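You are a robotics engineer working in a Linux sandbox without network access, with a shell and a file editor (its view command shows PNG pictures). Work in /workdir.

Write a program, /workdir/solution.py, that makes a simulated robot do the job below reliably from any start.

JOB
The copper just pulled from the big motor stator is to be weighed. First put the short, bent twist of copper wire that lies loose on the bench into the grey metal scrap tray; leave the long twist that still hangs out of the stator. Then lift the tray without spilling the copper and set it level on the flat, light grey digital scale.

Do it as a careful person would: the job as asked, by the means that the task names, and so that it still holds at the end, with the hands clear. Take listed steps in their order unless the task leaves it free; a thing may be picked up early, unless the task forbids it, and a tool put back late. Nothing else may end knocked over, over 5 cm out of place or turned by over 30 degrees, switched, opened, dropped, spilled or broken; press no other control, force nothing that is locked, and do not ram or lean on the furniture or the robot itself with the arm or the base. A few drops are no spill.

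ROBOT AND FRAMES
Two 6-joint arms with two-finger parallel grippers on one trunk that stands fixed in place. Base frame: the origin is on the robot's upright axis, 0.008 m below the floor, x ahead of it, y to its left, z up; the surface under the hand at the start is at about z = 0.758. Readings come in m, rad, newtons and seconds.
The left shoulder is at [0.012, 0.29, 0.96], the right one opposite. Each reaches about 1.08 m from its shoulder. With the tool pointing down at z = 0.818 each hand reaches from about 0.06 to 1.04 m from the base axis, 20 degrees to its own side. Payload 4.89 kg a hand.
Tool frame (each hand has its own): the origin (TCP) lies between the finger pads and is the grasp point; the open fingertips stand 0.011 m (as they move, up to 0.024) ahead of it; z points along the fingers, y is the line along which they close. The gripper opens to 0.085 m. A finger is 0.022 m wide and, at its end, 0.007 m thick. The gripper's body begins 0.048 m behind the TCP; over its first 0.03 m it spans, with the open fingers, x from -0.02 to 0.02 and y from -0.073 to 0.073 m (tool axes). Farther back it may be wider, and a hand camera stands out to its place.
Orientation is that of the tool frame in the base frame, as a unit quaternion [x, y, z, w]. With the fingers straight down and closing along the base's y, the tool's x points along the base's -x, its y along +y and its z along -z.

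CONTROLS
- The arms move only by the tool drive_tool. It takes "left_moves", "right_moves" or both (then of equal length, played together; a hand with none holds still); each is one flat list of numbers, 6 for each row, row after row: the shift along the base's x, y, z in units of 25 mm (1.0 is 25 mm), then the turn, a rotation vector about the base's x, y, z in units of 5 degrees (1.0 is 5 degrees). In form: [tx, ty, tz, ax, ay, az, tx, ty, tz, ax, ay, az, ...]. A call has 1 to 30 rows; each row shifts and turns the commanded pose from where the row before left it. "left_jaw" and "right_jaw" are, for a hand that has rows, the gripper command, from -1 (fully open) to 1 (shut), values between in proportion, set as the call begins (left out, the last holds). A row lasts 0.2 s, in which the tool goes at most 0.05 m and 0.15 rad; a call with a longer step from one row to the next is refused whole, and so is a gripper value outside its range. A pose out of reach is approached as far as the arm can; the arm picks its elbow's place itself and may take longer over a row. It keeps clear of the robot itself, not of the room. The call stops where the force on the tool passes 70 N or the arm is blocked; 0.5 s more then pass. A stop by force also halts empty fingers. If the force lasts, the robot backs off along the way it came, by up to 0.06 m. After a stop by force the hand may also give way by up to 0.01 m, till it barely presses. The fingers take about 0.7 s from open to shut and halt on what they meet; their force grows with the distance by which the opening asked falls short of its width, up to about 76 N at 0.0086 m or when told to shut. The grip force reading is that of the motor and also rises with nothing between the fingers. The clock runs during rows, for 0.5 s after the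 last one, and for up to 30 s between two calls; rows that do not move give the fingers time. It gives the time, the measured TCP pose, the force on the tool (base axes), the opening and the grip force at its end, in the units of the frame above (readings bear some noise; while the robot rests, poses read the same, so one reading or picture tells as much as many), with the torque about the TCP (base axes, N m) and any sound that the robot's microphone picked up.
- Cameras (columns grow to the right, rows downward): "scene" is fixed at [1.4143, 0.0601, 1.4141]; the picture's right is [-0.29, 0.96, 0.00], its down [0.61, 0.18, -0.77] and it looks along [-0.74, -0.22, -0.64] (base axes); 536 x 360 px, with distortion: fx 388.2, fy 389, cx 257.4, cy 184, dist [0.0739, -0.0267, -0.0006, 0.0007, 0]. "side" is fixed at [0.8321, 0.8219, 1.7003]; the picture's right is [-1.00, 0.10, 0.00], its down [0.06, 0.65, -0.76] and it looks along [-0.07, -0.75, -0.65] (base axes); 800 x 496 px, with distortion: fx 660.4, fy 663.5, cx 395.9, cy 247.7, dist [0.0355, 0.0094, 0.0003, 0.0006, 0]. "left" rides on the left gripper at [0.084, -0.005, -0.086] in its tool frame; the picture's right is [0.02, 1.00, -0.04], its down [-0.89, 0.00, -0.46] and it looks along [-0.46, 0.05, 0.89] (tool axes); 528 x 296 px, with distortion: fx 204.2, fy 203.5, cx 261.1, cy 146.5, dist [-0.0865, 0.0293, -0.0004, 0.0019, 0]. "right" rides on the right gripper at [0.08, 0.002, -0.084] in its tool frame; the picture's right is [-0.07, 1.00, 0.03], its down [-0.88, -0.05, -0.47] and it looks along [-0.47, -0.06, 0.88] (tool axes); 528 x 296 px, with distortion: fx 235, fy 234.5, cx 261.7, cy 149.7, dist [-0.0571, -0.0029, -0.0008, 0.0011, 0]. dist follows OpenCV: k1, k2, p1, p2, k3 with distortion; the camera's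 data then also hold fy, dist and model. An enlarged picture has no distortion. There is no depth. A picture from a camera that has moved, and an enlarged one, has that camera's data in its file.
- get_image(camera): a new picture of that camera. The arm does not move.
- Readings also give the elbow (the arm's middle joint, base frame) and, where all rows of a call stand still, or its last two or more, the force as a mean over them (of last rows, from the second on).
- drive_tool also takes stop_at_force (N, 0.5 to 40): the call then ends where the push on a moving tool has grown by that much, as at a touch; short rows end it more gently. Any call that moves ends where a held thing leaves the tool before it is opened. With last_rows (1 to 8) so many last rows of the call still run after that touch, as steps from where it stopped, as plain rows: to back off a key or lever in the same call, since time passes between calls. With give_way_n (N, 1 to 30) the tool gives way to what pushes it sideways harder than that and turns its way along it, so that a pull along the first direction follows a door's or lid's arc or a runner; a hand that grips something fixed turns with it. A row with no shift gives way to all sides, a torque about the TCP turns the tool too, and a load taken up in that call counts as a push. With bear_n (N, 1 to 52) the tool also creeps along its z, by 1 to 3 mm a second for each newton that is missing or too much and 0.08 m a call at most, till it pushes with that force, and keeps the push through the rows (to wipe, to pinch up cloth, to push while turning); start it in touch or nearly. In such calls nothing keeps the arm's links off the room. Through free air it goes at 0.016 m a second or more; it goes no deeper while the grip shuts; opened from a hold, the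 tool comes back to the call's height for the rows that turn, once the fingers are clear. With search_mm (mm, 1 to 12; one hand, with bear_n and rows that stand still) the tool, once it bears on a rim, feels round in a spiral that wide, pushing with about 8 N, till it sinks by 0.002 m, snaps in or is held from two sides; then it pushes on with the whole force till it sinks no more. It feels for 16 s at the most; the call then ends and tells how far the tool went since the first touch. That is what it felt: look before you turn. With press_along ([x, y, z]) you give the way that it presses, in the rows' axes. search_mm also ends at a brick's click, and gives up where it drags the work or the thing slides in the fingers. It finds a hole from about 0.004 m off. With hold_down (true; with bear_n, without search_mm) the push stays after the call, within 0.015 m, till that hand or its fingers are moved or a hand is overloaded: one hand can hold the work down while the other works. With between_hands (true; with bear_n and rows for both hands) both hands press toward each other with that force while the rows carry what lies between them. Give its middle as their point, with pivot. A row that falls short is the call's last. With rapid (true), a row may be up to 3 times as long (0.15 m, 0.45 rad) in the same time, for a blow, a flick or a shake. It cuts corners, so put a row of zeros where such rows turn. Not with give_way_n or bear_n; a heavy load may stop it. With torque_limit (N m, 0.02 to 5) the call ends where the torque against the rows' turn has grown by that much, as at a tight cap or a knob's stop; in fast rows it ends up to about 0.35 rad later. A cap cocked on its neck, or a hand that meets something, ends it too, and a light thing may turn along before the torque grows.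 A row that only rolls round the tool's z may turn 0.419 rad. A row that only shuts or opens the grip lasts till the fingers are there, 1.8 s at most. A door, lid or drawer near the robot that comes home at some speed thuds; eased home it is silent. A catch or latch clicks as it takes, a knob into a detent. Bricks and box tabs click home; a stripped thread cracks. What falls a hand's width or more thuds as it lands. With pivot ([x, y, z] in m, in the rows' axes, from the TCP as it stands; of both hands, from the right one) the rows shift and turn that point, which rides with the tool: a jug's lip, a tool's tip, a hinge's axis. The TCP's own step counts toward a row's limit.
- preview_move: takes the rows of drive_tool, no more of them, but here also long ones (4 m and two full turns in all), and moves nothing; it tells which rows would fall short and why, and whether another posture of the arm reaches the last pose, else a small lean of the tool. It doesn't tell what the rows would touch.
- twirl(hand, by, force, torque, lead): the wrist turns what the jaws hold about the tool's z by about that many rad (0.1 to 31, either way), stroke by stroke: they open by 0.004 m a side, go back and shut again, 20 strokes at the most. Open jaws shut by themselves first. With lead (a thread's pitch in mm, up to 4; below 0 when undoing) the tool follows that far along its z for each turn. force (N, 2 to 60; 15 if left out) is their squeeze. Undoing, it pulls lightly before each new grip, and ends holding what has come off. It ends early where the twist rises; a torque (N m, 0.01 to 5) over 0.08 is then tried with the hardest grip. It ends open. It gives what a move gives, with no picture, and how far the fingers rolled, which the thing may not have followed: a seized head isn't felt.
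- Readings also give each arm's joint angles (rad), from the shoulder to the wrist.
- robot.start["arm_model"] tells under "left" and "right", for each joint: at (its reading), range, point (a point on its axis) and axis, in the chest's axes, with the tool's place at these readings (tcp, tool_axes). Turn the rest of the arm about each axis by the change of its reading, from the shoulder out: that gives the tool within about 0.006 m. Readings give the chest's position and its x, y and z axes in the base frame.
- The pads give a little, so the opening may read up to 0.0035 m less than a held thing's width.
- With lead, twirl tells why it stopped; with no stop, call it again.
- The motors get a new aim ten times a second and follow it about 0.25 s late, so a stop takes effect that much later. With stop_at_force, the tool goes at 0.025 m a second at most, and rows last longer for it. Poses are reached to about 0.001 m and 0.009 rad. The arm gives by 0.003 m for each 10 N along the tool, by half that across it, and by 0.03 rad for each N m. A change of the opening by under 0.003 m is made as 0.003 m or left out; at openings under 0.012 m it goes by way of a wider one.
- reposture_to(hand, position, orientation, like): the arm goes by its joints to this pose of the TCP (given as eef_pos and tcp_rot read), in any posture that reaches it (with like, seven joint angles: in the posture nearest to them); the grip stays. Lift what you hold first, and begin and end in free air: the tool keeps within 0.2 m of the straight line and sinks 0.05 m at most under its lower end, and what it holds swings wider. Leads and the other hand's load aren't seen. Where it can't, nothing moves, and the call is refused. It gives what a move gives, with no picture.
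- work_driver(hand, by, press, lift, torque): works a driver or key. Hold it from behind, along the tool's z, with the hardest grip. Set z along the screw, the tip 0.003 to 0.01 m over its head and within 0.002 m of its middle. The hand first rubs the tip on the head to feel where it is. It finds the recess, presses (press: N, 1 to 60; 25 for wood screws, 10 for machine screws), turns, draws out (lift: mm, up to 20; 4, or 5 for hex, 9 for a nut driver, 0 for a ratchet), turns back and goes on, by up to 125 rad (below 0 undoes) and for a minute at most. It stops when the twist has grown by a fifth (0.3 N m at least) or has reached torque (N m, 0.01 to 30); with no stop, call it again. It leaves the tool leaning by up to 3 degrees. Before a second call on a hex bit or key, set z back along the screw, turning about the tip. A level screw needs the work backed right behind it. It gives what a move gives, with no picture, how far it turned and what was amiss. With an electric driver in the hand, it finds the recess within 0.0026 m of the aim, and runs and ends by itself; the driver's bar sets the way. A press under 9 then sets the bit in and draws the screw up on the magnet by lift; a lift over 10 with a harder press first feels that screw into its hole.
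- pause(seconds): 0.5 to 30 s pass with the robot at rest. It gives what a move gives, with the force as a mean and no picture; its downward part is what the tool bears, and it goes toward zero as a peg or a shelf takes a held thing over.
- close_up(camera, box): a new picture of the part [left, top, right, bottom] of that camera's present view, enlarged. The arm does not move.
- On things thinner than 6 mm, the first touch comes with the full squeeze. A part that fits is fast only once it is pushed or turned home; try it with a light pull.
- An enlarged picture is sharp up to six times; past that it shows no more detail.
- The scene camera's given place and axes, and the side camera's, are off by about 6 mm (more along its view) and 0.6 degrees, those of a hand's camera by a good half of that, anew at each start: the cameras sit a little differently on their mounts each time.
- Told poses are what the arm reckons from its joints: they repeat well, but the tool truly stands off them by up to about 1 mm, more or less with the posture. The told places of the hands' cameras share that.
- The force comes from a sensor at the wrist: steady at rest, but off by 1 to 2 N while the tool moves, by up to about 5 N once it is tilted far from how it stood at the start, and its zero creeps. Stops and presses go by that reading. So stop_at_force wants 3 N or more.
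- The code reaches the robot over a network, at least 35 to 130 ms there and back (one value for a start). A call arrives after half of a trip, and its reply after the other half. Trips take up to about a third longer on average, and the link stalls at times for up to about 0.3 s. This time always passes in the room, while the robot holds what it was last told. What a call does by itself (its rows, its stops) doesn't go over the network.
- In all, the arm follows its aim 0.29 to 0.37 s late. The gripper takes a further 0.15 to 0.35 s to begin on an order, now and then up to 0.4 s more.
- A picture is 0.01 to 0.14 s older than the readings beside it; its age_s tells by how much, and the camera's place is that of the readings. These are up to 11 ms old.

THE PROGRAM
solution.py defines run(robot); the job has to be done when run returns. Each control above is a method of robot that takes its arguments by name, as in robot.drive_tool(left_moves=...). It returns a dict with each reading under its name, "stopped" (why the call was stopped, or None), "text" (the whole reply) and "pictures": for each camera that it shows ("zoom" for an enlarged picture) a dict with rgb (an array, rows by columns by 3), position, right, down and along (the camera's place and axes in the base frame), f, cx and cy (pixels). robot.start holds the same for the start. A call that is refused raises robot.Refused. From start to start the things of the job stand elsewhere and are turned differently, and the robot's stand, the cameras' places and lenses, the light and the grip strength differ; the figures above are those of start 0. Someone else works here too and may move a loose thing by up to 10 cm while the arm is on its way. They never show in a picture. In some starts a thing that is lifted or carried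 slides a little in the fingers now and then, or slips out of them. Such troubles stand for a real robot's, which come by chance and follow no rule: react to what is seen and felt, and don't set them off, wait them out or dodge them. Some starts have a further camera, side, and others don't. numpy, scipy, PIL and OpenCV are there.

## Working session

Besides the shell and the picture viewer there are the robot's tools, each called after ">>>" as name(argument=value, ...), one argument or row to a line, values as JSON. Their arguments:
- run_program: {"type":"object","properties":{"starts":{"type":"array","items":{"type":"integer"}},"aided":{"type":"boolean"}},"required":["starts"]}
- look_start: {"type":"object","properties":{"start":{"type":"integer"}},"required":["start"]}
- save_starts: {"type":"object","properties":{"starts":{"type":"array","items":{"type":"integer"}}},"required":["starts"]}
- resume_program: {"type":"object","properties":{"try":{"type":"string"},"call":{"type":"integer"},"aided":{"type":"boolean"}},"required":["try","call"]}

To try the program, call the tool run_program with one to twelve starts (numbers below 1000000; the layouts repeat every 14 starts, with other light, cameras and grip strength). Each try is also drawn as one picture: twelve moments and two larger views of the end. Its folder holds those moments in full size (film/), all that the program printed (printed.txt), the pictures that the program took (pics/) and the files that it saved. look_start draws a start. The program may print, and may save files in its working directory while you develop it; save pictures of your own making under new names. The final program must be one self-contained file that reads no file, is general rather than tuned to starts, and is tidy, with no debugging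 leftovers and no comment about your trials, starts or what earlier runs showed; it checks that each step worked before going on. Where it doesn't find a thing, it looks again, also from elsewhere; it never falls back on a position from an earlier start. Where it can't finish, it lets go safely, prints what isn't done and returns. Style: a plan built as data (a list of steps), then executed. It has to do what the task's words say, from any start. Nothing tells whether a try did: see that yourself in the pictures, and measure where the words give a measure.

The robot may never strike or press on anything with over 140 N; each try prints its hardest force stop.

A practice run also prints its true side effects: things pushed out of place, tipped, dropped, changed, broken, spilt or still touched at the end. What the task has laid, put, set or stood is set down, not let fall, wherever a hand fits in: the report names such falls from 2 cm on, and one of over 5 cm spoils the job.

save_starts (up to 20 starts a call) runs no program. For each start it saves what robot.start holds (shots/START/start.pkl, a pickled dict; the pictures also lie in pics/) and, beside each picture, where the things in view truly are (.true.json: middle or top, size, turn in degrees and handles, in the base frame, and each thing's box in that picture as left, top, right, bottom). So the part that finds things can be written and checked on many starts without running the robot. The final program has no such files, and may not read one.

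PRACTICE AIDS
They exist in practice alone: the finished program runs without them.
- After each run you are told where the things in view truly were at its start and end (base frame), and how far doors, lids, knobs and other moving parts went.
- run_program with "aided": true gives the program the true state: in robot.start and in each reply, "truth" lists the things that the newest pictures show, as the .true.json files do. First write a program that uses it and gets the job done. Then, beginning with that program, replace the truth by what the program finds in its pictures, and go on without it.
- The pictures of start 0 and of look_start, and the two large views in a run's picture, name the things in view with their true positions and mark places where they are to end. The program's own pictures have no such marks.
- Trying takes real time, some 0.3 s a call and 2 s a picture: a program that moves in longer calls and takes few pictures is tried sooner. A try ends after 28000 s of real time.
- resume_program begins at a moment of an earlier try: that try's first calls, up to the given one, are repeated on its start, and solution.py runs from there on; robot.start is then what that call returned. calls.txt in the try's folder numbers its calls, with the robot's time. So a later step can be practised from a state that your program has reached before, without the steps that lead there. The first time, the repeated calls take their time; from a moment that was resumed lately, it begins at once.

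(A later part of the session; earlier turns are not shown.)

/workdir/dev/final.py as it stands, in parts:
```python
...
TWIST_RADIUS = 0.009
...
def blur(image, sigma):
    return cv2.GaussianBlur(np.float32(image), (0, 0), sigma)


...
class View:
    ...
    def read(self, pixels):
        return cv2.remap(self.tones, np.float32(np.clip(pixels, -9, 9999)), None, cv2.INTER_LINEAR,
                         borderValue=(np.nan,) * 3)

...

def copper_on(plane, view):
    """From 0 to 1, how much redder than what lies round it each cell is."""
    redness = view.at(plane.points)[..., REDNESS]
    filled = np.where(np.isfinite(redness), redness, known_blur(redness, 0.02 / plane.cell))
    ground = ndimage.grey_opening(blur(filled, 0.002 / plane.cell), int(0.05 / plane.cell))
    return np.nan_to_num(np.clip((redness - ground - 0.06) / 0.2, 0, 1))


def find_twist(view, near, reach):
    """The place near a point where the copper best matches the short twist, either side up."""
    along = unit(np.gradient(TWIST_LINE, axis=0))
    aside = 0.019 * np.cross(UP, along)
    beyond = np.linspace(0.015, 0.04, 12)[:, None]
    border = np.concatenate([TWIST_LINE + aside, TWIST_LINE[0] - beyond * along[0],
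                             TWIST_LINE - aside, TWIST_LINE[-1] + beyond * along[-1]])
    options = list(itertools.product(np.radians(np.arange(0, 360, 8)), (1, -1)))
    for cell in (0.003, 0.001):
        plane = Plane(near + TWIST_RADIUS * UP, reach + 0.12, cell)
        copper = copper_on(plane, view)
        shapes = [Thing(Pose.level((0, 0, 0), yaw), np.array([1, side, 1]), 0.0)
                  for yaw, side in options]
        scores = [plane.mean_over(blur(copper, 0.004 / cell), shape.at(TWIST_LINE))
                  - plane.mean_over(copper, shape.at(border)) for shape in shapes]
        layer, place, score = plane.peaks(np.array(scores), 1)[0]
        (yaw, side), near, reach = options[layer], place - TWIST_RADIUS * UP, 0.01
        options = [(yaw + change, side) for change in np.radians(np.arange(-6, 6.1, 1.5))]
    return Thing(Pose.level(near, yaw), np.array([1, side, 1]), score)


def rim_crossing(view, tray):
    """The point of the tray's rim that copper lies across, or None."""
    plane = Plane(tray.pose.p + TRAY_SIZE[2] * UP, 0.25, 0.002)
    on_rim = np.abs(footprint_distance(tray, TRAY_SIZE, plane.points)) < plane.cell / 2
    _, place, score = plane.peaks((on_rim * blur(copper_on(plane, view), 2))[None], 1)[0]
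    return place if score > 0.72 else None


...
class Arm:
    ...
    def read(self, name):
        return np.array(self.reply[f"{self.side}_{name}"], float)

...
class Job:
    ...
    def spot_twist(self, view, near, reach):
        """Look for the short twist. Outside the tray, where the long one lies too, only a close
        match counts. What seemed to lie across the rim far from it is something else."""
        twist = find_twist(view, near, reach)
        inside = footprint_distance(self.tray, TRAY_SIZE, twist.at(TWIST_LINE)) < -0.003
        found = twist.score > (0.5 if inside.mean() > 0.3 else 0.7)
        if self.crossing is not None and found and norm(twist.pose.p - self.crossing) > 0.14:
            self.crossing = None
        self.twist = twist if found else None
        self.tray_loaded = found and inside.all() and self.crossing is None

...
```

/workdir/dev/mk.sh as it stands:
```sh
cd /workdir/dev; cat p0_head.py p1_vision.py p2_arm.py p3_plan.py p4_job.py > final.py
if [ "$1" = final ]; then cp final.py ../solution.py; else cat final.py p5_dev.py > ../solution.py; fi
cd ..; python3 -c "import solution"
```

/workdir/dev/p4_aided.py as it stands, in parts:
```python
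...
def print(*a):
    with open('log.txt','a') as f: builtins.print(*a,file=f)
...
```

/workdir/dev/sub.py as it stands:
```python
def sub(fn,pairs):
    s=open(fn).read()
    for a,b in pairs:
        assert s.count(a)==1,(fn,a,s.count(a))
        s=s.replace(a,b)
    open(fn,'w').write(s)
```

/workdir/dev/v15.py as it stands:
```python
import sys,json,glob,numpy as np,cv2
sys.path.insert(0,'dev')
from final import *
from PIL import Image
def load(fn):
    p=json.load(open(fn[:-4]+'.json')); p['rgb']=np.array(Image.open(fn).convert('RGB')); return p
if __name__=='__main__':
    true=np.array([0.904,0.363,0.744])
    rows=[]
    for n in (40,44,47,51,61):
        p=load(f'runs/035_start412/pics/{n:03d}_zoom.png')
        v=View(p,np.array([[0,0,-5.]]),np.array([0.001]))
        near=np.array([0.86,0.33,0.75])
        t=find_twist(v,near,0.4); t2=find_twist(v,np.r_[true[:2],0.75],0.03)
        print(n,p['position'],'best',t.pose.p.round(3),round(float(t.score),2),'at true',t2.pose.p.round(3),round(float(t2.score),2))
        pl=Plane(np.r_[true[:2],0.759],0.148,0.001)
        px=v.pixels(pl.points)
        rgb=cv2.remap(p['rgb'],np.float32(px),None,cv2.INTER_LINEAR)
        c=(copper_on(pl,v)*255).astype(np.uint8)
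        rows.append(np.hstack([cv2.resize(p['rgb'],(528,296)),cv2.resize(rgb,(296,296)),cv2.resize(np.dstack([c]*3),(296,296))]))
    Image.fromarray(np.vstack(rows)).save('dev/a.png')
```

```bash
cd /workdir && python - <<'E'
import sys; sys.path.insert(0,'dev')
from sub import sub
sub('dev/p1_vision.py',[
('''def copper_on(plane, view):
    """From 0 to 1, how much redder than what lies round it each cell is."""''',
'''def copper_on(plane, view, contrast):
    """How much redder than what lies round it each cell is, from 0 to 1 at this contrast."""'''),
('(redness - ground - 0.06) / 0.2, 0, 1)','(redness - ground - 0.06) / contrast, 0, 1)'),
('''    """The place near a point where the copper best matches the short twist, either side up."""''',
'''    """The place near a point where the copper best matches the short twist, either side up.
    The pale glints on its strands are filled in first."""'''),
('        copper = copper_on(plane, view)\n','        copper = ndimage.grey_closing(copper_on(plane, view, 0.15), round(TWIST_RADIUS / cell))\n'),
('blur(copper_on(plane, view), 2)','blur(copper_on(plane, view, 0.2), 2)')])
sub('dev/p4_job.py',[('(0.5 if inside.mean() > 0.3 else 0.7)','(0.5 if inside.mean() > 0.3 else 0.75)')])
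E
sh dev/mk.sh final && mkdir -p dev/bak6 && cp dev/p*.py dev/final.py dev/bak6/ && diff dev/bak5/final.py solution.py; awk 'length>100' solution.py; sed -i 's/copper_on(pl,v)/copper_on(pl,v,0.15)/' dev/v15.py; python dev/v15.py
```

```text
451,452c451,452
< def copper_on(plane, view):
<     """From 0 to 1, how much redder than what lies round it each cell is."""
---
> def copper_on(plane, view, contrast):
>     """How much redder than what lies round it each cell is, from 0 to 1 at this contrast."""
456c456
<     return np.nan_to_num(np.clip((redness - ground - 0.06) / 0.2, 0, 1))
---
>     return np.nan_to_num(np.clip((redness - ground - 0.06) / contrast, 0, 1))
460c460,461
<     """The place near a point where the copper best matches the short twist, either side up."""
---
>     """The place near a point where the copper best matches the short twist, either side up.
>     The pale glints on its strands are filled in first."""
469c470
<         copper = copper_on(plane, view)
---
>         copper = ndimage.grey_closing(copper_on(plane, view, 0.15), round(TWIST_RADIUS / cell))
484c485
<     _, place, score = plane.peaks((on_rim * blur(copper_on(plane, view), 2))[None], 1)[0]
---
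>     _, place, score = plane.peaks((on_rim * blur(copper_on(plane, view, 0.2), 2))[None], 1)[0]
1163c1164
<         found = twist.score > (0.5 if inside.mean() > 0.3 else 0.7)
---
>         found = twist.score > (0.5 if inside.mean() > 0.3 else 0.75)
40 [0.7048, 0.2725, 1.1403] best [0.902 0.364 0.75 ] 0.87 at true [0.902 0.364 0.75 ] 0.87
44 [0.7689, 0.3961, 1.2654] best [0.903 0.364 0.75 ] 0.78 at true [0.903 0.364 0.75 ] 0.78
47 [0.5011, 0.3261, 1.1417] best [0.897 0.363 0.75 ] 0.77 at true [0.897 0.363 0.75 ] 0.77
51 [0.6768, 0.0223, 1.1412] best [0.899 0.357 0.75 ] 0.78 at true [0.899 0.357 0.75 ] 0.78
61 [0.7053, 0.2728, 1.1395] best [0.903 0.363 0.75 ] 0.87 at true [0.903 0.363 0.75 ] 0.87
```

>>> run_program(
  starts=[500,501,502,503,504,505,506,507,508,509,510,511],
)

```text
start 500: the program ran to its end; ended at 308 s after 201 calls; force stops 0; side effects: none; picture: runs/036_start500/film.png
truly, at the start (base frame, m): pulled copper coil middle [0.388, 0.888, 0.752]; copper scrap tray top [0.123, 0.979, 0.746], turned -47.0 degrees; copper scrap tray middle [0.123, 0.979, 0.771], turned -47.0 degrees; scrap scale pan top [0.411, 0.62, 0.761], turned 30.0 degrees; scrap scale tare button middle [0.51, 0.558, 0.762], slid to -0.0 (shut 0.0, open 0.002); press lever middle [0.637, 0.339, 0.922], turned to -0.0 degrees (shut 0.0, open 100.0); scrap scale middle [0.42, 0.604, 0.752], turned 30.0 degrees; flat screwdriver middle [0.577, 0.614, 0.755], turned 106.0 degrees; 21 mm shim ring middle [0.659, 0.581, 0.745], turned -57.0 degrees; rubber sealing ring middle [0.669, 0.483, 0.746], turned -47.0 degrees; bolt and nut middle [0.648, 0.405, 0.751], turned -74.0 degrees; bolt and nut middle [0.681, 0.425, 0.751], turned -69.0 degrees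; steel bar middle [0.43, 0.781, 0.749], turned 31.0 degrees; press ram middle [0.691, 0.256, 0.845], slid to -0.0 (shut 0.0, open 0.038); bolt and nut middle [0.715, 0.439, 0.751], turned -64.0 degrees; terminal block middle [0.744, 0.484, 0.757], turned -89.0 degrees
truly, at the end (base frame, m): pulled copper coil middle [0.371, 0.646, 0.773]; copper scrap tray top [0.384, 0.64, 0.764], turned -116.0 degrees; copper scrap tray middle [0.384, 0.64, 0.789], turned -116.0 degrees; scrap scale pan top [0.411, 0.62, 0.761], turned 30.0 degrees; press lever middle [0.637, 0.339, 0.922], turned to -0.0 degrees (shut 0.0, open 100.0)
truly, parts that move: scrap scale tare button slides from 0 (shut) to 2 (open) mm: -0 at the start, -0 to -0 on the way, -0 at the end; press lever turns from 0 (shut) to 100 (open) degrees: -0 at the start, -0 to -0 on the way, -0 at the end; press ram slides from 0 (shut) to 38 (open) mm: -0 at the start, -0 to -0 on the way, -0 at the end
carry it over the scale: the hand does not bear the tray
Done: the twist is in the tray, and the tray is level on the scale.

start 501: the program ran to its end; ended at 282 s after 190 calls; force stops 0; side effects: none; picture: runs/036_start501/film.png
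truly, at the start (base frame, m): pulled copper coil middle [0.955, -0.245, 0.755]; copper scrap tray top [1.016, 0.029, 0.749], turned -131.0 degrees; copper scrap tray middle [1.016, 0.029, 0.774], turned -131.0 degrees; scrap scale pan top [0.691, -0.311, 0.764], turned -57.0 degrees; press lever middle [0.438, -0.555, 0.925], turned to -0.0 degrees (shut 0.0, open 100.0); scrap scale tare button middle [0.634, -0.414, 0.765], slid to -0.0 (shut 0.0, open 0.002); scrap scale middle [0.676, -0.321, 0.755], turned -57.0 degrees; flat screwdriver middle [0.704, -0.464, 0.758], turned 23.0 degrees; bolt and nut middle [0.505, -0.557, 0.754], turned -157.0 degrees; rubber sealing ring middle [0.585, -0.569, 0.749], turned -131.0 degrees; steel bar middle [0.853, -0.299, 0.752], turned -53.0 degrees; 21 mm shim ring middle [0.671, -0.576, 0.748], turned -125.0 degrees; bolt and nut middle [0.528, -0.588, 0.754], turned -152.0 degrees
truly, at the end (base frame, m): pulled copper coil middle [0.646, -0.241, 0.776]; copper scrap tray top [0.693, -0.282, 0.767], turned 155.0 degrees; copper scrap tray middle [0.693, -0.282, 0.792], turned 155.0 degrees; scrap scale pan top [0.691, -0.311, 0.764], turned -57.0 degrees; press lever middle [0.438, -0.555, 0.925], turned to -0.0 degrees (shut 0.0, open 100.0)
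truly, parts that move: press lever turns from 0 (shut) to 100 (open) degrees: -0 at the start, -0 to -0 on the way, -0 at the end; scrap scale tare button slides from 0 (shut) to 2 (open) mm: -0 at the start, -0 to -0 on the way, -0 at the end
carry it over the scale: the hand does not bear the tray
Done: the twist is in the tray, and the tray is level on the scale.

start 502: the program ran to its end; ended at 220 s after 153 calls; force stops 0; side effects: none; picture: runs/036_start502/film.png
truly, at the start (base frame, m): pulled copper coil middle [0.919, -0.257, 0.767]; copper scrap tray top [0.971, 0.018, 0.76], turned -129.0 degrees; copper scrap tray middle [0.971, 0.018, 0.786], turned -129.0 degrees; scrap scale pan top [0.642, -0.314, 0.776], turned -34.0 degrees; scrap scale tare button middle [0.63, -0.431, 0.777], slid to -0.0 (shut 0.0, open 0.002); scrap scale middle [0.632, -0.329, 0.767], turned -34.0 degrees; press lever middle [0.411, -0.583, 0.937], turned to -0.0 degrees (shut 0.0, open 100.0); flat screwdriver middle [0.674, -0.484, 0.77], turned 25.0 degrees; steel bar middle [0.819, -0.314, 0.763], turned -51.0 degrees; rubber sealing ring middle [0.559, -0.593, 0.761], turned -129.0 degrees; 21 mm shim ring middle [0.664, -0.601, 0.76], turned -84.0 degrees; bolt and nut middle [0.478, -0.583, 0.766], turned -155.0 degrees; bolt and nut middle [0.502, -0.614, 0.766], turned -151.0 degrees; half drawn copper coil middle [0.9, -0.452, 0.794]; bolt and nut middle [0.521, -0.645, 0.766], turned -146.0 degrees; hex nut middle [0.618, -0.664, 0.762], turned -112.0 degrees
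truly, at the end (base frame, m): pulled copper coil middle [0.608, -0.26, 0.788]; copper scrap tray top [0.641, -0.282, 0.778], turned 180.0 degrees; copper scrap tray middle [0.641, -0.282, 0.804], turned 180.0 degrees; scrap scale pan top [0.642, -0.314, 0.776], turned -34.0 degrees; press lever middle [0.411, -0.583, 0.937], turned to -0.0 degrees (shut 0.0, open 100.0)
truly, parts that move: scrap scale tare button slides from 0 (shut) to 2 (open) mm: -0 at the start, -0 to -0 on the way, -0 at the end; press lever turns from 0 (shut) to 100 (open) degrees: -0 at the start, -0 to -0 on the way, -0 at the end
Done: the twist is in the tray, and the tray is level on the scale.

start 503: the program ran to its end; ended at 212 s after 148 calls; force stops 0; side effects: none; picture: runs/036_start503/film.png
truly, at the start (base frame, m): pulled copper coil middle [0.853, 0.457, 0.749]; copper scrap tray top [0.714, 0.701, 0.743], turned -89.0 degrees; copper scrap tray middle [0.714, 0.701, 0.768], turned -89.0 degrees; scrap scale pan top [0.693, 0.239, 0.759], turned -9.0 degrees; press lever middle [0.676, -0.12, 0.92], turned to -0.0 degrees (shut 0.0, open 100.0); scrap scale tare button middle [0.731, 0.128, 0.76], slid to -0.0 (shut 0.0, open 0.002); scrap scale middle [0.69, 0.222, 0.75], turned -9.0 degrees; flat screwdriver middle [0.813, 0.126, 0.752], turned 65.0 degrees; press ram middle [0.661, -0.218, 0.842], slid to -0.0 (shut 0.0, open 0.038); bolt and nut middle [0.728, -0.077, 0.749], turned -115.0 degrees; bolt and nut middle [0.766, -0.085, 0.749], turned -110.0 degrees; rubber sealing ring middle [0.795, -0.033, 0.743], turned -89.0 degrees; bolt and nut middle [0.801, -0.096, 0.749], turned -106.0 degrees; marker pen middle [0.799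, -0.137, 0.748], turned -173.0 degrees; 21 mm shim ring middle [0.87, 0.0, 0.742], turned -139.0 degrees; terminal block middle [0.852, -0.081, 0.755], turned -131.0 degrees
truly, at the end (base frame, m): pulled copper coil middle [0.676, 0.283, 0.77]; copper scrap tray top [0.679, 0.269, 0.761], turned -160.0 degrees; copper scrap tray middle [0.679, 0.269, 0.786], turned -160.0 degrees; scrap scale pan top [0.693, 0.239, 0.759], turned -9.0 degrees
truly, parts that move: press lever turns from 0 (shut) to 100 (open) degrees: -0 at the start, -0 to -0 on the way, -0 at the end; scrap scale tare button slides from 0 (shut) to 2 (open) mm: -0 at the start, -0 to -0 on the way, -0 at the end; press ram slides from 0 (shut) to 38 (open) mm: -0 at the start, -0 to -0 on the way, -0 at the end
Done: the twist is in the tray, and the tray is level on the scale.

start 504: the program ran to its end; ended at 221 s after 155 calls; force stops 0; side effects: none; picture: runs/036_start504/film.png
truly, at the start (base frame, m): pulled copper coil middle [0.865, -0.352, 0.766]; copper scrap tray top [0.955, -0.086, 0.76], turned -137.0 degrees; copper scrap tray middle [0.955, -0.086, 0.785], turned -137.0 degrees; scrap scale pan top [0.585, -0.365, 0.776], turned -46.0 degrees; scrap scale tare button middle [0.549, -0.477, 0.777], slid to -0.0 (shut 0.0, open 0.002); flat screwdriver middle [0.591, -0.542, 0.77], turned 16.0 degrees; press lever middle [0.316, -0.603, 0.937], turned to -0.0 degrees (shut 0.0, open 100.0); scrap scale middle [0.572, -0.378, 0.767], turned -46.0 degrees; 21 mm shim ring middle [0.568, -0.647, 0.759], turned -93.0 degrees; rubber sealing ring middle [0.461, -0.634, 0.761], turned -137.0 degrees; steel bar middle [0.758, -0.395,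 0.763], turned -59.0 degrees; half drawn copper coil middle [0.819, -0.542, 0.793]; bolt and nut middle [0.403, -0.646, 0.778], turned 19.0 degrees; bolt and nut middle [0.383, -0.613, 0.766], turned -164.0 degrees; hex nut middle [0.51, -0.712, 0.762], turned -120.0 degrees; bolt and nut middle [0.417, -0.68, 0.766], turned -154.0 degrees
truly, at the end (base frame, m): pulled copper coil middle [0.594, -0.313, 0.787]; copper scrap tray top [0.591, -0.334, 0.778], turned 170.0 degrees; copper scrap tray middle [0.591, -0.334, 0.803], turned 170.0 degrees; scrap scale pan top [0.585, -0.365, 0.776], turned -46.0 degrees; press lever middle [0.316, -0.603, 0.937], turned to -0.0 degrees (shut 0.0, open 100.0)
truly, parts that move: scrap scale tare button slides from 0 (shut) to 2 (open) mm: -0 at the start, -0 to -0 on the way, -0 at the end; press lever turns from 0 (shut) to 100 (open) degrees: -0 at the start, -0 to -0 on the way, -0 at the end
Done: the twist is in the tray, and the tray is level on the scale.

start 505: the program ran to its end; ended at 220 s after 151 calls; force stops 0; side effects: none; picture: runs/036_start505/film.png
truly, at the start (base frame, m): pulled copper coil middle [0.837, -0.394, 0.763]; copper scrap tray top [0.934, -0.131, 0.757], turned -138.0 degrees; copper scrap tray middle [0.934, -0.131, 0.782], turned -138.0 degrees; scrap scale pan top [0.569, -0.419, 0.772], turned -60.0 degrees; scrap scale tare button middle [0.506, -0.519, 0.773], slid to -0.0 (shut 0.0, open 0.002); scrap scale middle [0.553, -0.428, 0.763], turned -60.0 degrees; press lever middle [0.282, -0.632, 0.933], turned to -0.0 degrees (shut 0.0, open 100.0); flat screwdriver middle [0.558, -0.577, 0.766], turned 15.0 degrees; steel bar middle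 [0.729, -0.434, 0.76], turned -60.0 degrees; rubber sealing ring middle [0.426, -0.666, 0.757], turned -138.0 degrees; bolt and nut middle [0.349, -0.643, 0.772], turned -15.0 degrees; 21 mm shim ring middle [0.52, -0.693, 0.756], turned -164.0 degrees; half drawn copper coil middle [0.786, -0.582, 0.79]; bolt and nut middle [0.367, -0.677, 0.762], turned -160.0 degrees; bolt and nut middle [0.382, -0.711, 0.782], turned -5.0 degrees; hex nut middle [0.474, -0.745, 0.758], turned 59.0 degrees
truly, at the end (base frame, m): pulled copper coil middle [0.569, -0.362, 0.784]; copper scrap tray top [0.564, -0.381, 0.775], turned 160.0 degrees; copper scrap tray middle [0.564, -0.381, 0.8], turned 160.0 degrees; scrap scale pan top [0.569, -0.419, 0.772], turned -60.0 degrees; press lever middle [0.282, -0.632, 0.933], turned to -0.0 degrees (shut 0.0, open 100.0)
truly, parts that move: scrap scale tare button slides from 0 (shut) to 2 (open) mm: -0 at the start, -0 to -0 on the way, -0 at the end; press lever turns from 0 (shut) to 100 (open) degrees: -0 at the start, -0 to -0 on the way, -0 at the end; press ram slides from 0 (shut) to 38 (open) mm: -0 at the start, -0 to -0 on the way, -0 at the end
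Done: the twist is in the tray, and the tray is level on the scale.

start 506: the program ran to its end; ended at 227 s after 155 calls; force stops 0; side effects: none; picture: runs/036_start506/film.png
truly, at the start (base frame, m): pulled copper coil middle [0.856, -0.408, 0.751]; copper scrap tray top [0.948, -0.143, 0.745], turned -138.0 degrees; copper scrap tray middle [0.948, -0.143, 0.77], turned -138.0 degrees; scrap scale pan top [0.584, -0.433, 0.761], turned -51.0 degrees; scrap scale tare button middle [0.537, -0.541, 0.762], slid to -0.0 (shut 0.0, open 0.002); scrap scale middle [0.57, -0.444, 0.752], turned -51.0 degrees; flat screwdriver middle [0.581, -0.596, 0.755], turned 16.0 degrees; press lever middle [0.306, -0.655, 0.922], turned to -0.0 degrees (shut 0.0, open 100.0); steel bar middle [0.749, -0.45, 0.748], turned -60.0 degrees; half drawn copper coil middle [0.809, -0.598, 0.778]; 21 mm shim ring middle [0.527, -0.713, 0.744], turned -93.0 degrees; rubber sealing ring middle [0.45, -0.687, 0.746], turned -138.0 degrees; bolt and nut middle [0.392, -0.699, 0.763], turned 18.0 degrees
truly, at the end (base frame, m): pulled copper coil middle [0.593, -0.385, 0.772]; copper scrap tray top [0.593, -0.398, 0.763], turned 175.0 degrees; copper scrap tray middle [0.593, -0.398, 0.788], turned 175.0 degrees; scrap scale pan top [0.584, -0.433, 0.761], turned -52.0 degrees; press lever middle [0.306, -0.655, 0.922], turned to -0.0 degrees (shut 0.0, open 100.0)
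truly, parts that move: scrap scale tare button slides from 0 (shut) to 2 (open) mm: -0 at the start, -0 to -0 on the way, -0 at the end; press lever turns from 0 (shut) to 100 (open) degrees: -0 at the start, -0 to -0 on the way, -0 at the end
Done: the twist is in the tray, and the tray is level on the scale.

start 507: the program ran to its end; ended at 246 s after 152 calls; force stops 0; side effects: none; picture: runs/036_start507/film.png
truly, at the start (base frame, m): pulled copper coil middle [0.444, -0.882, 0.76]; copper scrap tray top [0.69, -0.746, 0.753], turned -180.0 degrees; copper scrap tray middle [0.69, -0.746, 0.779], turned -180.0 degrees; scrap scale pan top [0.208, -0.718, 0.769], turned -104.0 degrees
truly, at the end (base frame, m): pulled copper coil middle [0.26, -0.716, 0.781]; copper scrap tray top [0.241, -0.721, 0.771], turned 105.0 degrees; copper scrap tray middle [0.241, -0.721, 0.797], turned 105.0 degrees; scrap scale pan top [0.208, -0.718, 0.769], turned -104.0 degrees
truly, parts that move: press lever turns from 0 (shut) to 100 (open) degrees: -0 at the start, -0 to -0 on the way, -0 at the end; scrap scale tare button slides from 0 (shut) to 2 (open) mm: -0 at the start, -0 to -0 on the way, -0 at the end
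Done: the twist is in the tray, and the tray is level on the scale.

start 508: the program ran to its end; ended at 227 s after 152 calls; force stops 0; side effects: none; picture: runs/036_start508/film.png
truly, at the start (base frame, m): pulled copper coil middle [0.913, -0.199, 0.753]; copper scrap tray top [0.969, 0.076, 0.747], turned -130.0 degrees; copper scrap tray middle [0.969, 0.076, 0.772], turned -130.0 degrees; scrap scale pan top [0.648, -0.266, 0.763], turned -46.0 degrees; scrap scale tare button middle [0.612, -0.378, 0.764], slid to -0.0 (shut 0.0, open 0.002); scrap scale middle [0.635, -0.279, 0.754], turned -46.0 degrees; flat screwdriver middle [0.664, -0.421, 0.757], turned 24.0 degrees; half drawn copper coil middle [0.89, -0.393, 0.78]; steel bar middle [0.811, -0.254, 0.75], turned -52.0 degrees; 21 mm shim ring middle [0.657, -0.526, 0.746], turned -163.0 degrees; press lever middle [0.399, -0.516, 0.924], turned to -0.0 degrees (shut 0.0, open 100.0); rubber sealing ring middle [0.547, -0.529, 0.748], turned -130.0 degrees; hex nut middle [0.605, -0.6, 0.749], turned -113.0 degrees; terminal block middle [0.556, -0.596, 0.766], turned -172.0 degrees; hex bolt middle [0.611, -0.615, 0.75], turned 15.0 degrees; bolt and nut middle [0.467, -0.518, 0.763], turned -6.0 degrees
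truly, at the end (base frame, m): pulled copper coil middle [0.593, -0.201, 0.774]; copper scrap tray top [0.64, -0.233, 0.765], turned 165.0 degrees; copper scrap tray middle [0.64, -0.233, 0.79], turned 165.0 degrees; scrap scale pan top [0.648, -0.266, 0.763], turned -46.0 degrees; press lever middle [0.399, -0.516, 0.924], turned to -0.0 degrees (shut 0.0, open 100.0)
truly, parts that move: scrap scale tare button slides from 0 (shut) to 2 (open) mm: -0 at the start, -0 to -0 on the way, -0 at the end; press lever turns from 0 (shut) to 100 (open) degrees: -0 at the start, -0 to -0 on the way, -0 at the end
Done: the twist is in the tray, and the tray is level on the scale.

start 509: the program ran to its end; ended at 257 s after 184 calls; force stops 0; side effects: none; picture: runs/036_start509/film.png
truly, at the start (base frame, m): pulled copper coil middle [0.896, -0.39, 0.757]; copper scrap tray top [1.004, -0.131, 0.751], turned -141.0 degrees; copper scrap tray middle [1.004, -0.131, 0.776], turned -141.0 degrees; scrap scale pan top [0.616, -0.393, 0.766], turned -54.0 degrees; press lever middle [0.331, -0.603, 0.927], turned to -0.0 degrees (shut 0.0, open 100.0); scrap scale tare button middle [0.564, -0.498, 0.768], slid to -0.0 (shut 0.0, open 0.002); scrap scale middle [0.601, -0.403, 0.757], turned -54.0 degrees; flat screwdriver middle [0.609, -0.56, 0.76], turned 13.0 degrees; bolt and nut middle [0.397, -0.617, 0.757], turned -167.0 degrees; rubber sealing ring middle [0.473, -0.643, 0.751], turned -141.0 degrees; bolt and nut middle [0.415, -0.652, 0.769], turned -12.0 degrees; 21 mm shim ring middle [0.575, -0.637, 0.75], turned -128.0 degrees; press ram middle [0.245, -0.65, 0.85], slid to -0.0 (shut 0.0, open 0.038); bolt and nut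 middle [0.426, -0.687, 0.757], turned -158.0 degrees; steel bar middle [0.786, -0.425, 0.754], turned -63.0 degrees; terminal block middle [0.47, -0.718, 0.762], turned 177.0 degrees
truly, at the end (base frame, m): pulled copper coil middle [0.626, -0.343, 0.778]; copper scrap tray top [0.623, -0.357, 0.769], turned 170.0 degrees; copper scrap tray middle [0.623, -0.357, 0.794], turned 170.0 degrees; scrap scale pan top [0.616, -0.393, 0.766], turned -54.0 degrees; press lever middle [0.331, -0.603, 0.927], turned to -0.0 degrees (shut 0.0, open 100.0)
truly, parts that move: press lever turns from 0 (shut) to 100 (open) degrees: -0 at the start, -0 to -0 on the way, -0 at the end; scrap scale tare button slides from 0 (shut) to 2 (open) mm: -0 at the start, -0 to -0 on the way, -0 at the end; press ram slides from 0 (shut) to 38 (open) mm: -0 at the start, -0 to -0 on the way, -0 at the end
carry it over the scale: the hand does not bear the tray
Done: the twist is in the tray, and the tray is level on the scale.

start 510: the program ran to its end; ended at 224 s after 156 calls; force stops 0; side effects: none; picture: runs/036_start510/film.png
truly, at the start (base frame, m): pulled copper coil middle [0.904, 0.363, 0.753]; copper scrap tray top [0.773, 0.612, 0.746], turned -91.0 degrees; copper scrap tray middle [0.773, 0.612, 0.772], turned -91.0 degrees; scrap scale pan top [0.722, 0.146, 0.762], turned -2.0 degrees; scrap scale middle [0.721, 0.128, 0.753], turned -2.0 degrees; press lever middle [0.709, -0.207, 0.923], turned to -0.0 degrees (shut 0.0, open 100.0); scrap scale tare button middle [0.773, 0.041, 0.763], slid to -0.0 (shut 0.0, open 0.002)
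truly, at the end (base frame, m): pulled copper coil middle [0.695, 0.184, 0.774]; copper scrap tray top [0.705, 0.172, 0.764], turned -145.0 degrees; copper scrap tray middle [0.705, 0.172, 0.79], turned -145.0 degrees; scrap scale pan top [0.722, 0.146, 0.762], turned -2.0 degrees; press lever middle [0.709, -0.207, 0.923], turned to -0.0 degrees (shut 0.0, open 100.0)
truly, parts that move: press lever turns from 0 (shut) to 100 (open) degrees: -0 at the start, -0 to -0 on the way, -0 at the end; scrap scale tare button slides from 0 (shut) to 2 (open) mm: -0 at the start, -0 to -0 on the way, -0 at the end
Done: the twist is in the tray, and the tray is level on the scale.

start 511: the program ran to its end; ended at 229 s after 153 calls; force stops 0; side effects: none; picture: runs/036_start511/film.png
truly, at the start (base frame, m): pulled copper coil middle [0.892, -0.339, 0.768]; copper scrap tray top [0.966, -0.068, 0.761], turned -134.0 degrees; copper scrap tray middle [0.966, -0.068, 0.787], turned -134.0 degrees; scrap scale pan top [0.604, -0.388, 0.777], turned -45.0 degrees; scrap scale middle [0.592, -0.401, 0.768], turned -45.0 degrees; scrap scale tare button middle [0.569, -0.5, 0.778], slid to -0.0 (shut 0.0, open 0.002); press lever middle [0.359, -0.622, 0.938], turned to -0.0 degrees (shut 0.0, open 100.0); flat screwdriver middle [0.63, -0.544, 0.771], turned 20.0 degrees; bolt and nut middle [0.426, -0.628, 0.767], turned -160.0 degrees; steel bar middle [0.787, -0.387, 0.764], turned -56.0 degrees; rubber sealing ring middle [0.505, -0.644, 0.762], turned -134.0 degrees; bolt and nut middle [0.448, -0.66, 0.779], turned 22.0 degrees; 21 mm shim ring middle [0.593, -0.667, 0.761], turned -133.0 degrees; press ram middle [0.28, -0.68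, 0.861], slid to -0.0 (shut 0.0, open 0.038); bolt and nut middle [0.464, -0.693, 0.767], turned -151.0 degrees
truly, at the end (base frame, m): pulled copper coil middle [0.593, -0.332, 0.789]; copper scrap tray top [0.605, -0.356, 0.779], turned 175.0 degrees; copper scrap tray middle [0.605, -0.356, 0.805], turned 175.0 degrees; scrap scale pan top [0.604, -0.388, 0.777], turned -45.0 degrees; press lever middle [0.359, -0.622, 0.938], turned to -0.0 degrees (shut 0.0, open 100.0)
truly, parts that move: scrap scale tare button slides from 0 (shut) to 2 (open) mm: -0 at the start, -0 to -0 on the way, -0 at the end; press lever turns from 0 (shut) to 100 (open) degrees: -0 at the start, -0 to -0 on the way, -0 at the end; press ram slides from 0 (shut) to 38 (open) mm: -0 at the start, -0 to -0 on the way, -0 at the end
Done: the twist is in the tray, and the tray is level on the scale.
```

>>> run_program(
  starts=[512,513],
)

```text
start 512: the program ran to its end; ended at 215 s after 154 calls; force stops 0; side effects: none; picture: runs/037_start512/film.png
truly, at the start (base frame, m): pulled copper coil middle [0.87, -0.448, 0.75]; copper scrap tray top [0.967, -0.184, 0.744], turned -138.0 degrees; copper scrap tray middle [0.967, -0.184, 0.769], turned -138.0 degrees; scrap scale pan top [0.593, -0.459, 0.76], turned -41.0 degrees; press lever middle [0.316, -0.686, 0.921], turned to -0.0 degrees (shut 0.0, open 100.0); scrap scale middle [0.581, -0.473, 0.751], turned -41.0 degrees; scrap scale tare button middle [0.566, -0.574, 0.761], slid to -0.0 (shut 0.0, open 0.002); flat screwdriver middle [0.592, -0.631, 0.753], turned 15.0 degrees; bolt and nut middle [0.382, -0.698, 0.75], turned -165.0 degrees; press ram middle [0.232, -0.738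, 0.843], slid to -0.0 (shut 0.0, open 0.038); bolt and nut middle [0.401, -0.731, 0.762], turned 17.0 degrees; rubber sealing ring middle [0.46, -0.72, 0.744], turned -138.0 degrees
truly, at the end (base frame, m): pulled copper coil middle [0.597, -0.413, 0.771]; copper scrap tray top [0.596, -0.428, 0.762], turned 175.0 degrees; copper scrap tray middle [0.596, -0.428, 0.787], turned 175.0 degrees; scrap scale pan top [0.593, -0.459, 0.76], turned -41.0 degrees
truly, parts that move: press lever turns from 0 (shut) to 100 (open) degrees: -0 at the start, -0 to -0 on the way, -0 at the end; scrap scale tare button slides from 0 (shut) to 2 (open) mm: -0 at the start, -0 to -0 on the way, -0 at the end; press ram slides from 0 (shut) to 38 (open) mm: -0 at the start, -0 to -0 on the way, -0 at the end
Done: the twist is in the tray, and the tray is level on the scale.

start 513: the program ran to its end; ended at 224 s after 148 calls; force stops 0; side effects: none; picture: runs/037_start513/film.png
truly, at the start (base frame, m): pulled copper coil middle [0.844, 0.47, 0.767]; copper scrap tray top [0.699, 0.71, 0.761], turned -87.0 degrees; copper scrap tray middle [0.699, 0.71, 0.786], turned -87.0 degrees; scrap scale pan top [0.675, 0.243, 0.776], turned 8.0 degrees; press lever middle [0.682, -0.111, 0.937], turned to -0.0 degrees (shut 0.0, open 100.0); press ram middle [0.669, -0.209, 0.86], slid to -0.0 (shut 0.0, open 0.038); bolt and nut middle [0.733, -0.067, 0.766], turned -114.0 degrees; scrap scale middle [0.678, 0.226, 0.767], turned 8.0 degrees; scrap scale tare button middle [0.745, 0.149, 0.777], slid to -0.0 (shut 0.0, open 0.002)
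truly, at the end (base frame, m): pulled copper coil middle [0.636, 0.283, 0.788]; copper scrap tray top [0.654, 0.267, 0.779], turned -135.0 degrees; copper scrap tray middle [0.654, 0.267, 0.804], turned -135.0 degrees; scrap scale pan top [0.675, 0.243, 0.776], turned 8.0 degrees
truly, parts that move: press lever turns from 0 (shut) to 100 (open) degrees: -0 at the start, -0 to -0 on the way, -0 at the end; press ram slides from 0 (shut) to 38 (open) mm: -0 at the start, -0 to -0 on the way, -0 at the end; scrap scale tare button slides from 0 (shut) to 2 (open) mm: -0 at the start, -0 to -0 on the way, -0 at the end
Done: the twist is in the tray, and the tray is level on the scale.
```

```bash
cd /workdir && cmp solution.py runs/037_start513/solution.py && cmp solution.py dev/bak6/final.py && echo same && python - <<'E'
import glob,re
from PIL import Image, ImageDraw
ds=sorted(glob.glob('runs/03[67]_start*'))
W,H=440,296
m=Image.new('RGB',(W*4,H*4))
for i,d in enumerate(ds):
    im=Image.open(sorted(glob.glob(d+'/film/*.png'))[-1]).convert('RGB').resize((W,H))
    ImageDraw.Draw(im).text((5,H-14),d,fill=(255,255,0))
    m.paste(im,(W*(i%4),H*(i//4)))
m.save('dev/b.png')
W,H=380,255
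m=Image.new('RGB',(W*5,H*3))
for r,s in enumerate((500,501,509)):
    for c,f in enumerate(sorted(glob.glob(f'runs/036_start{s}/film/*.png'))[-5:]):
        im=Image.open(f).convert('RGB').resize((W,H)); ImageDraw.Draw(im).text((5,H-14),f,fill=(255,255,0)); m.paste(im,(W*c,H*r))
m.save('dev/a.png')
print(re.findall(r'open\(|truth|pickle|imwrite|\.save\(|np\.load',open('solution.py').read()))
E
```

```text
same
[]
```

View /workdir/dev/b.png

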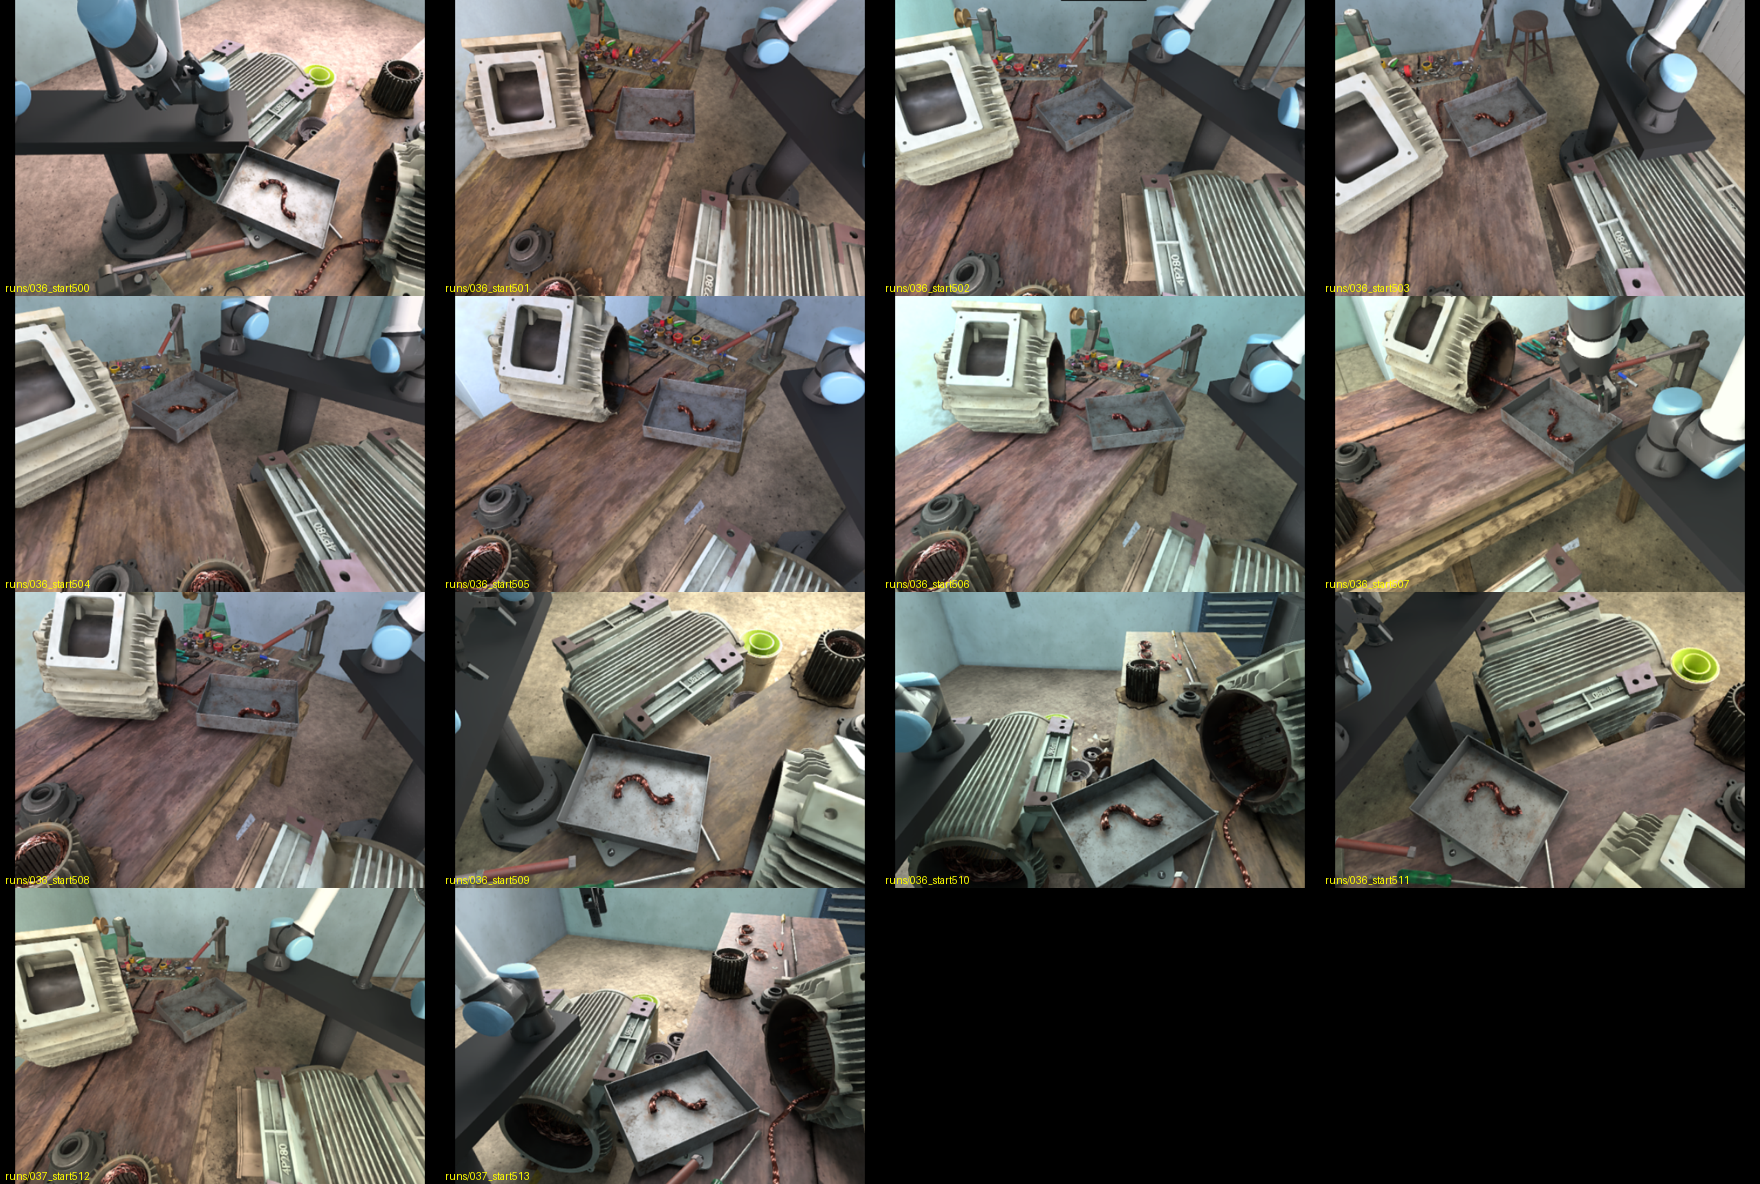

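View /workdir/dev/a.png

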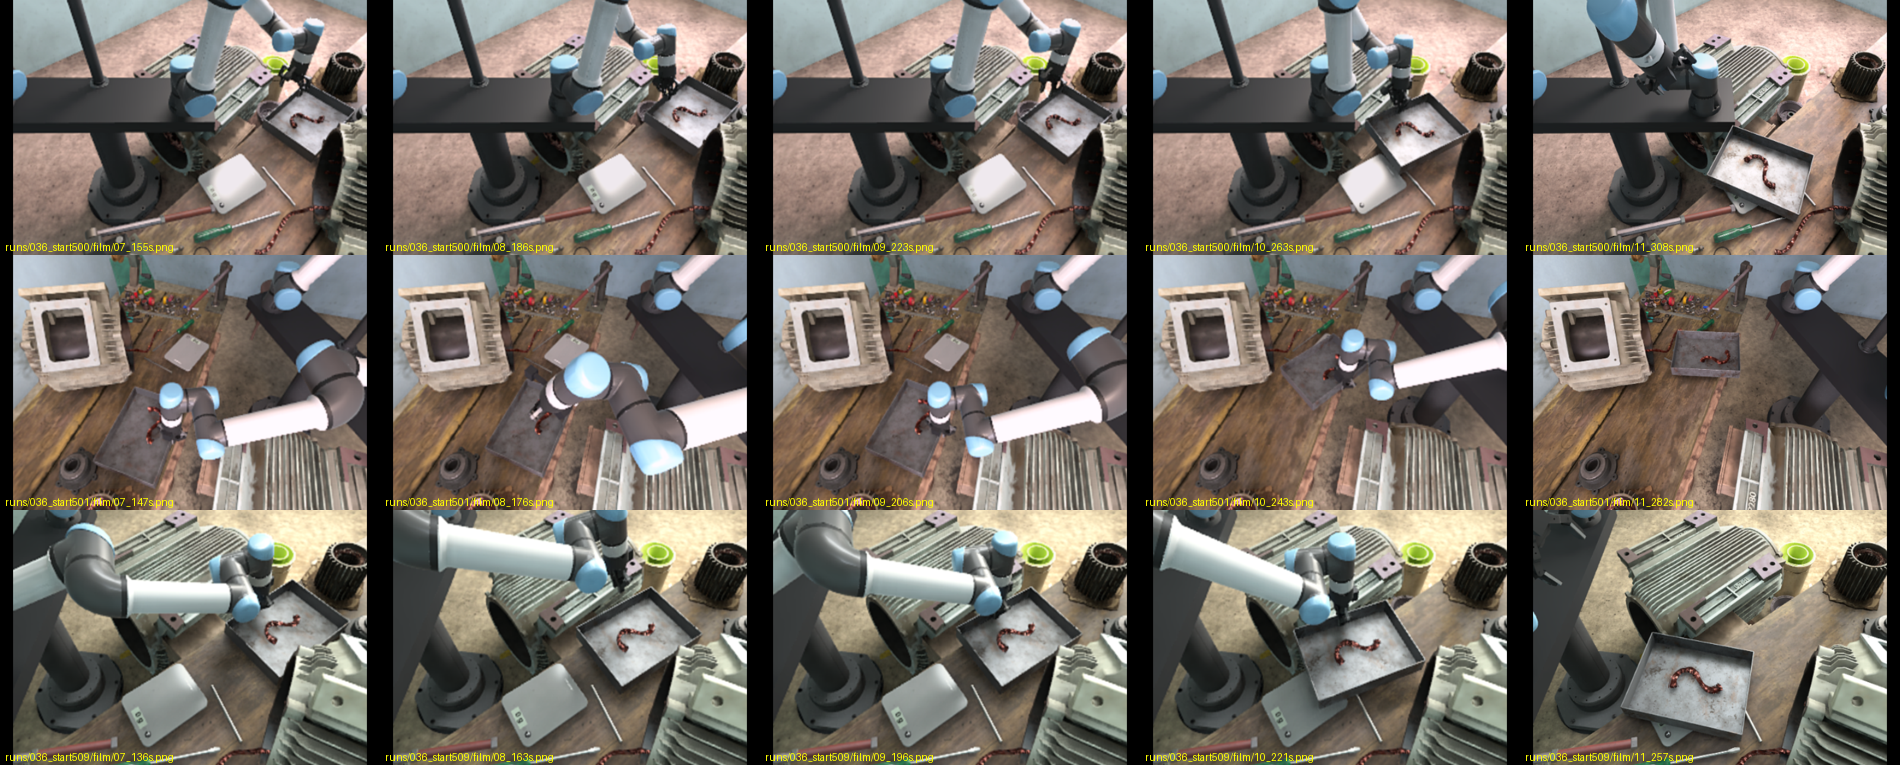

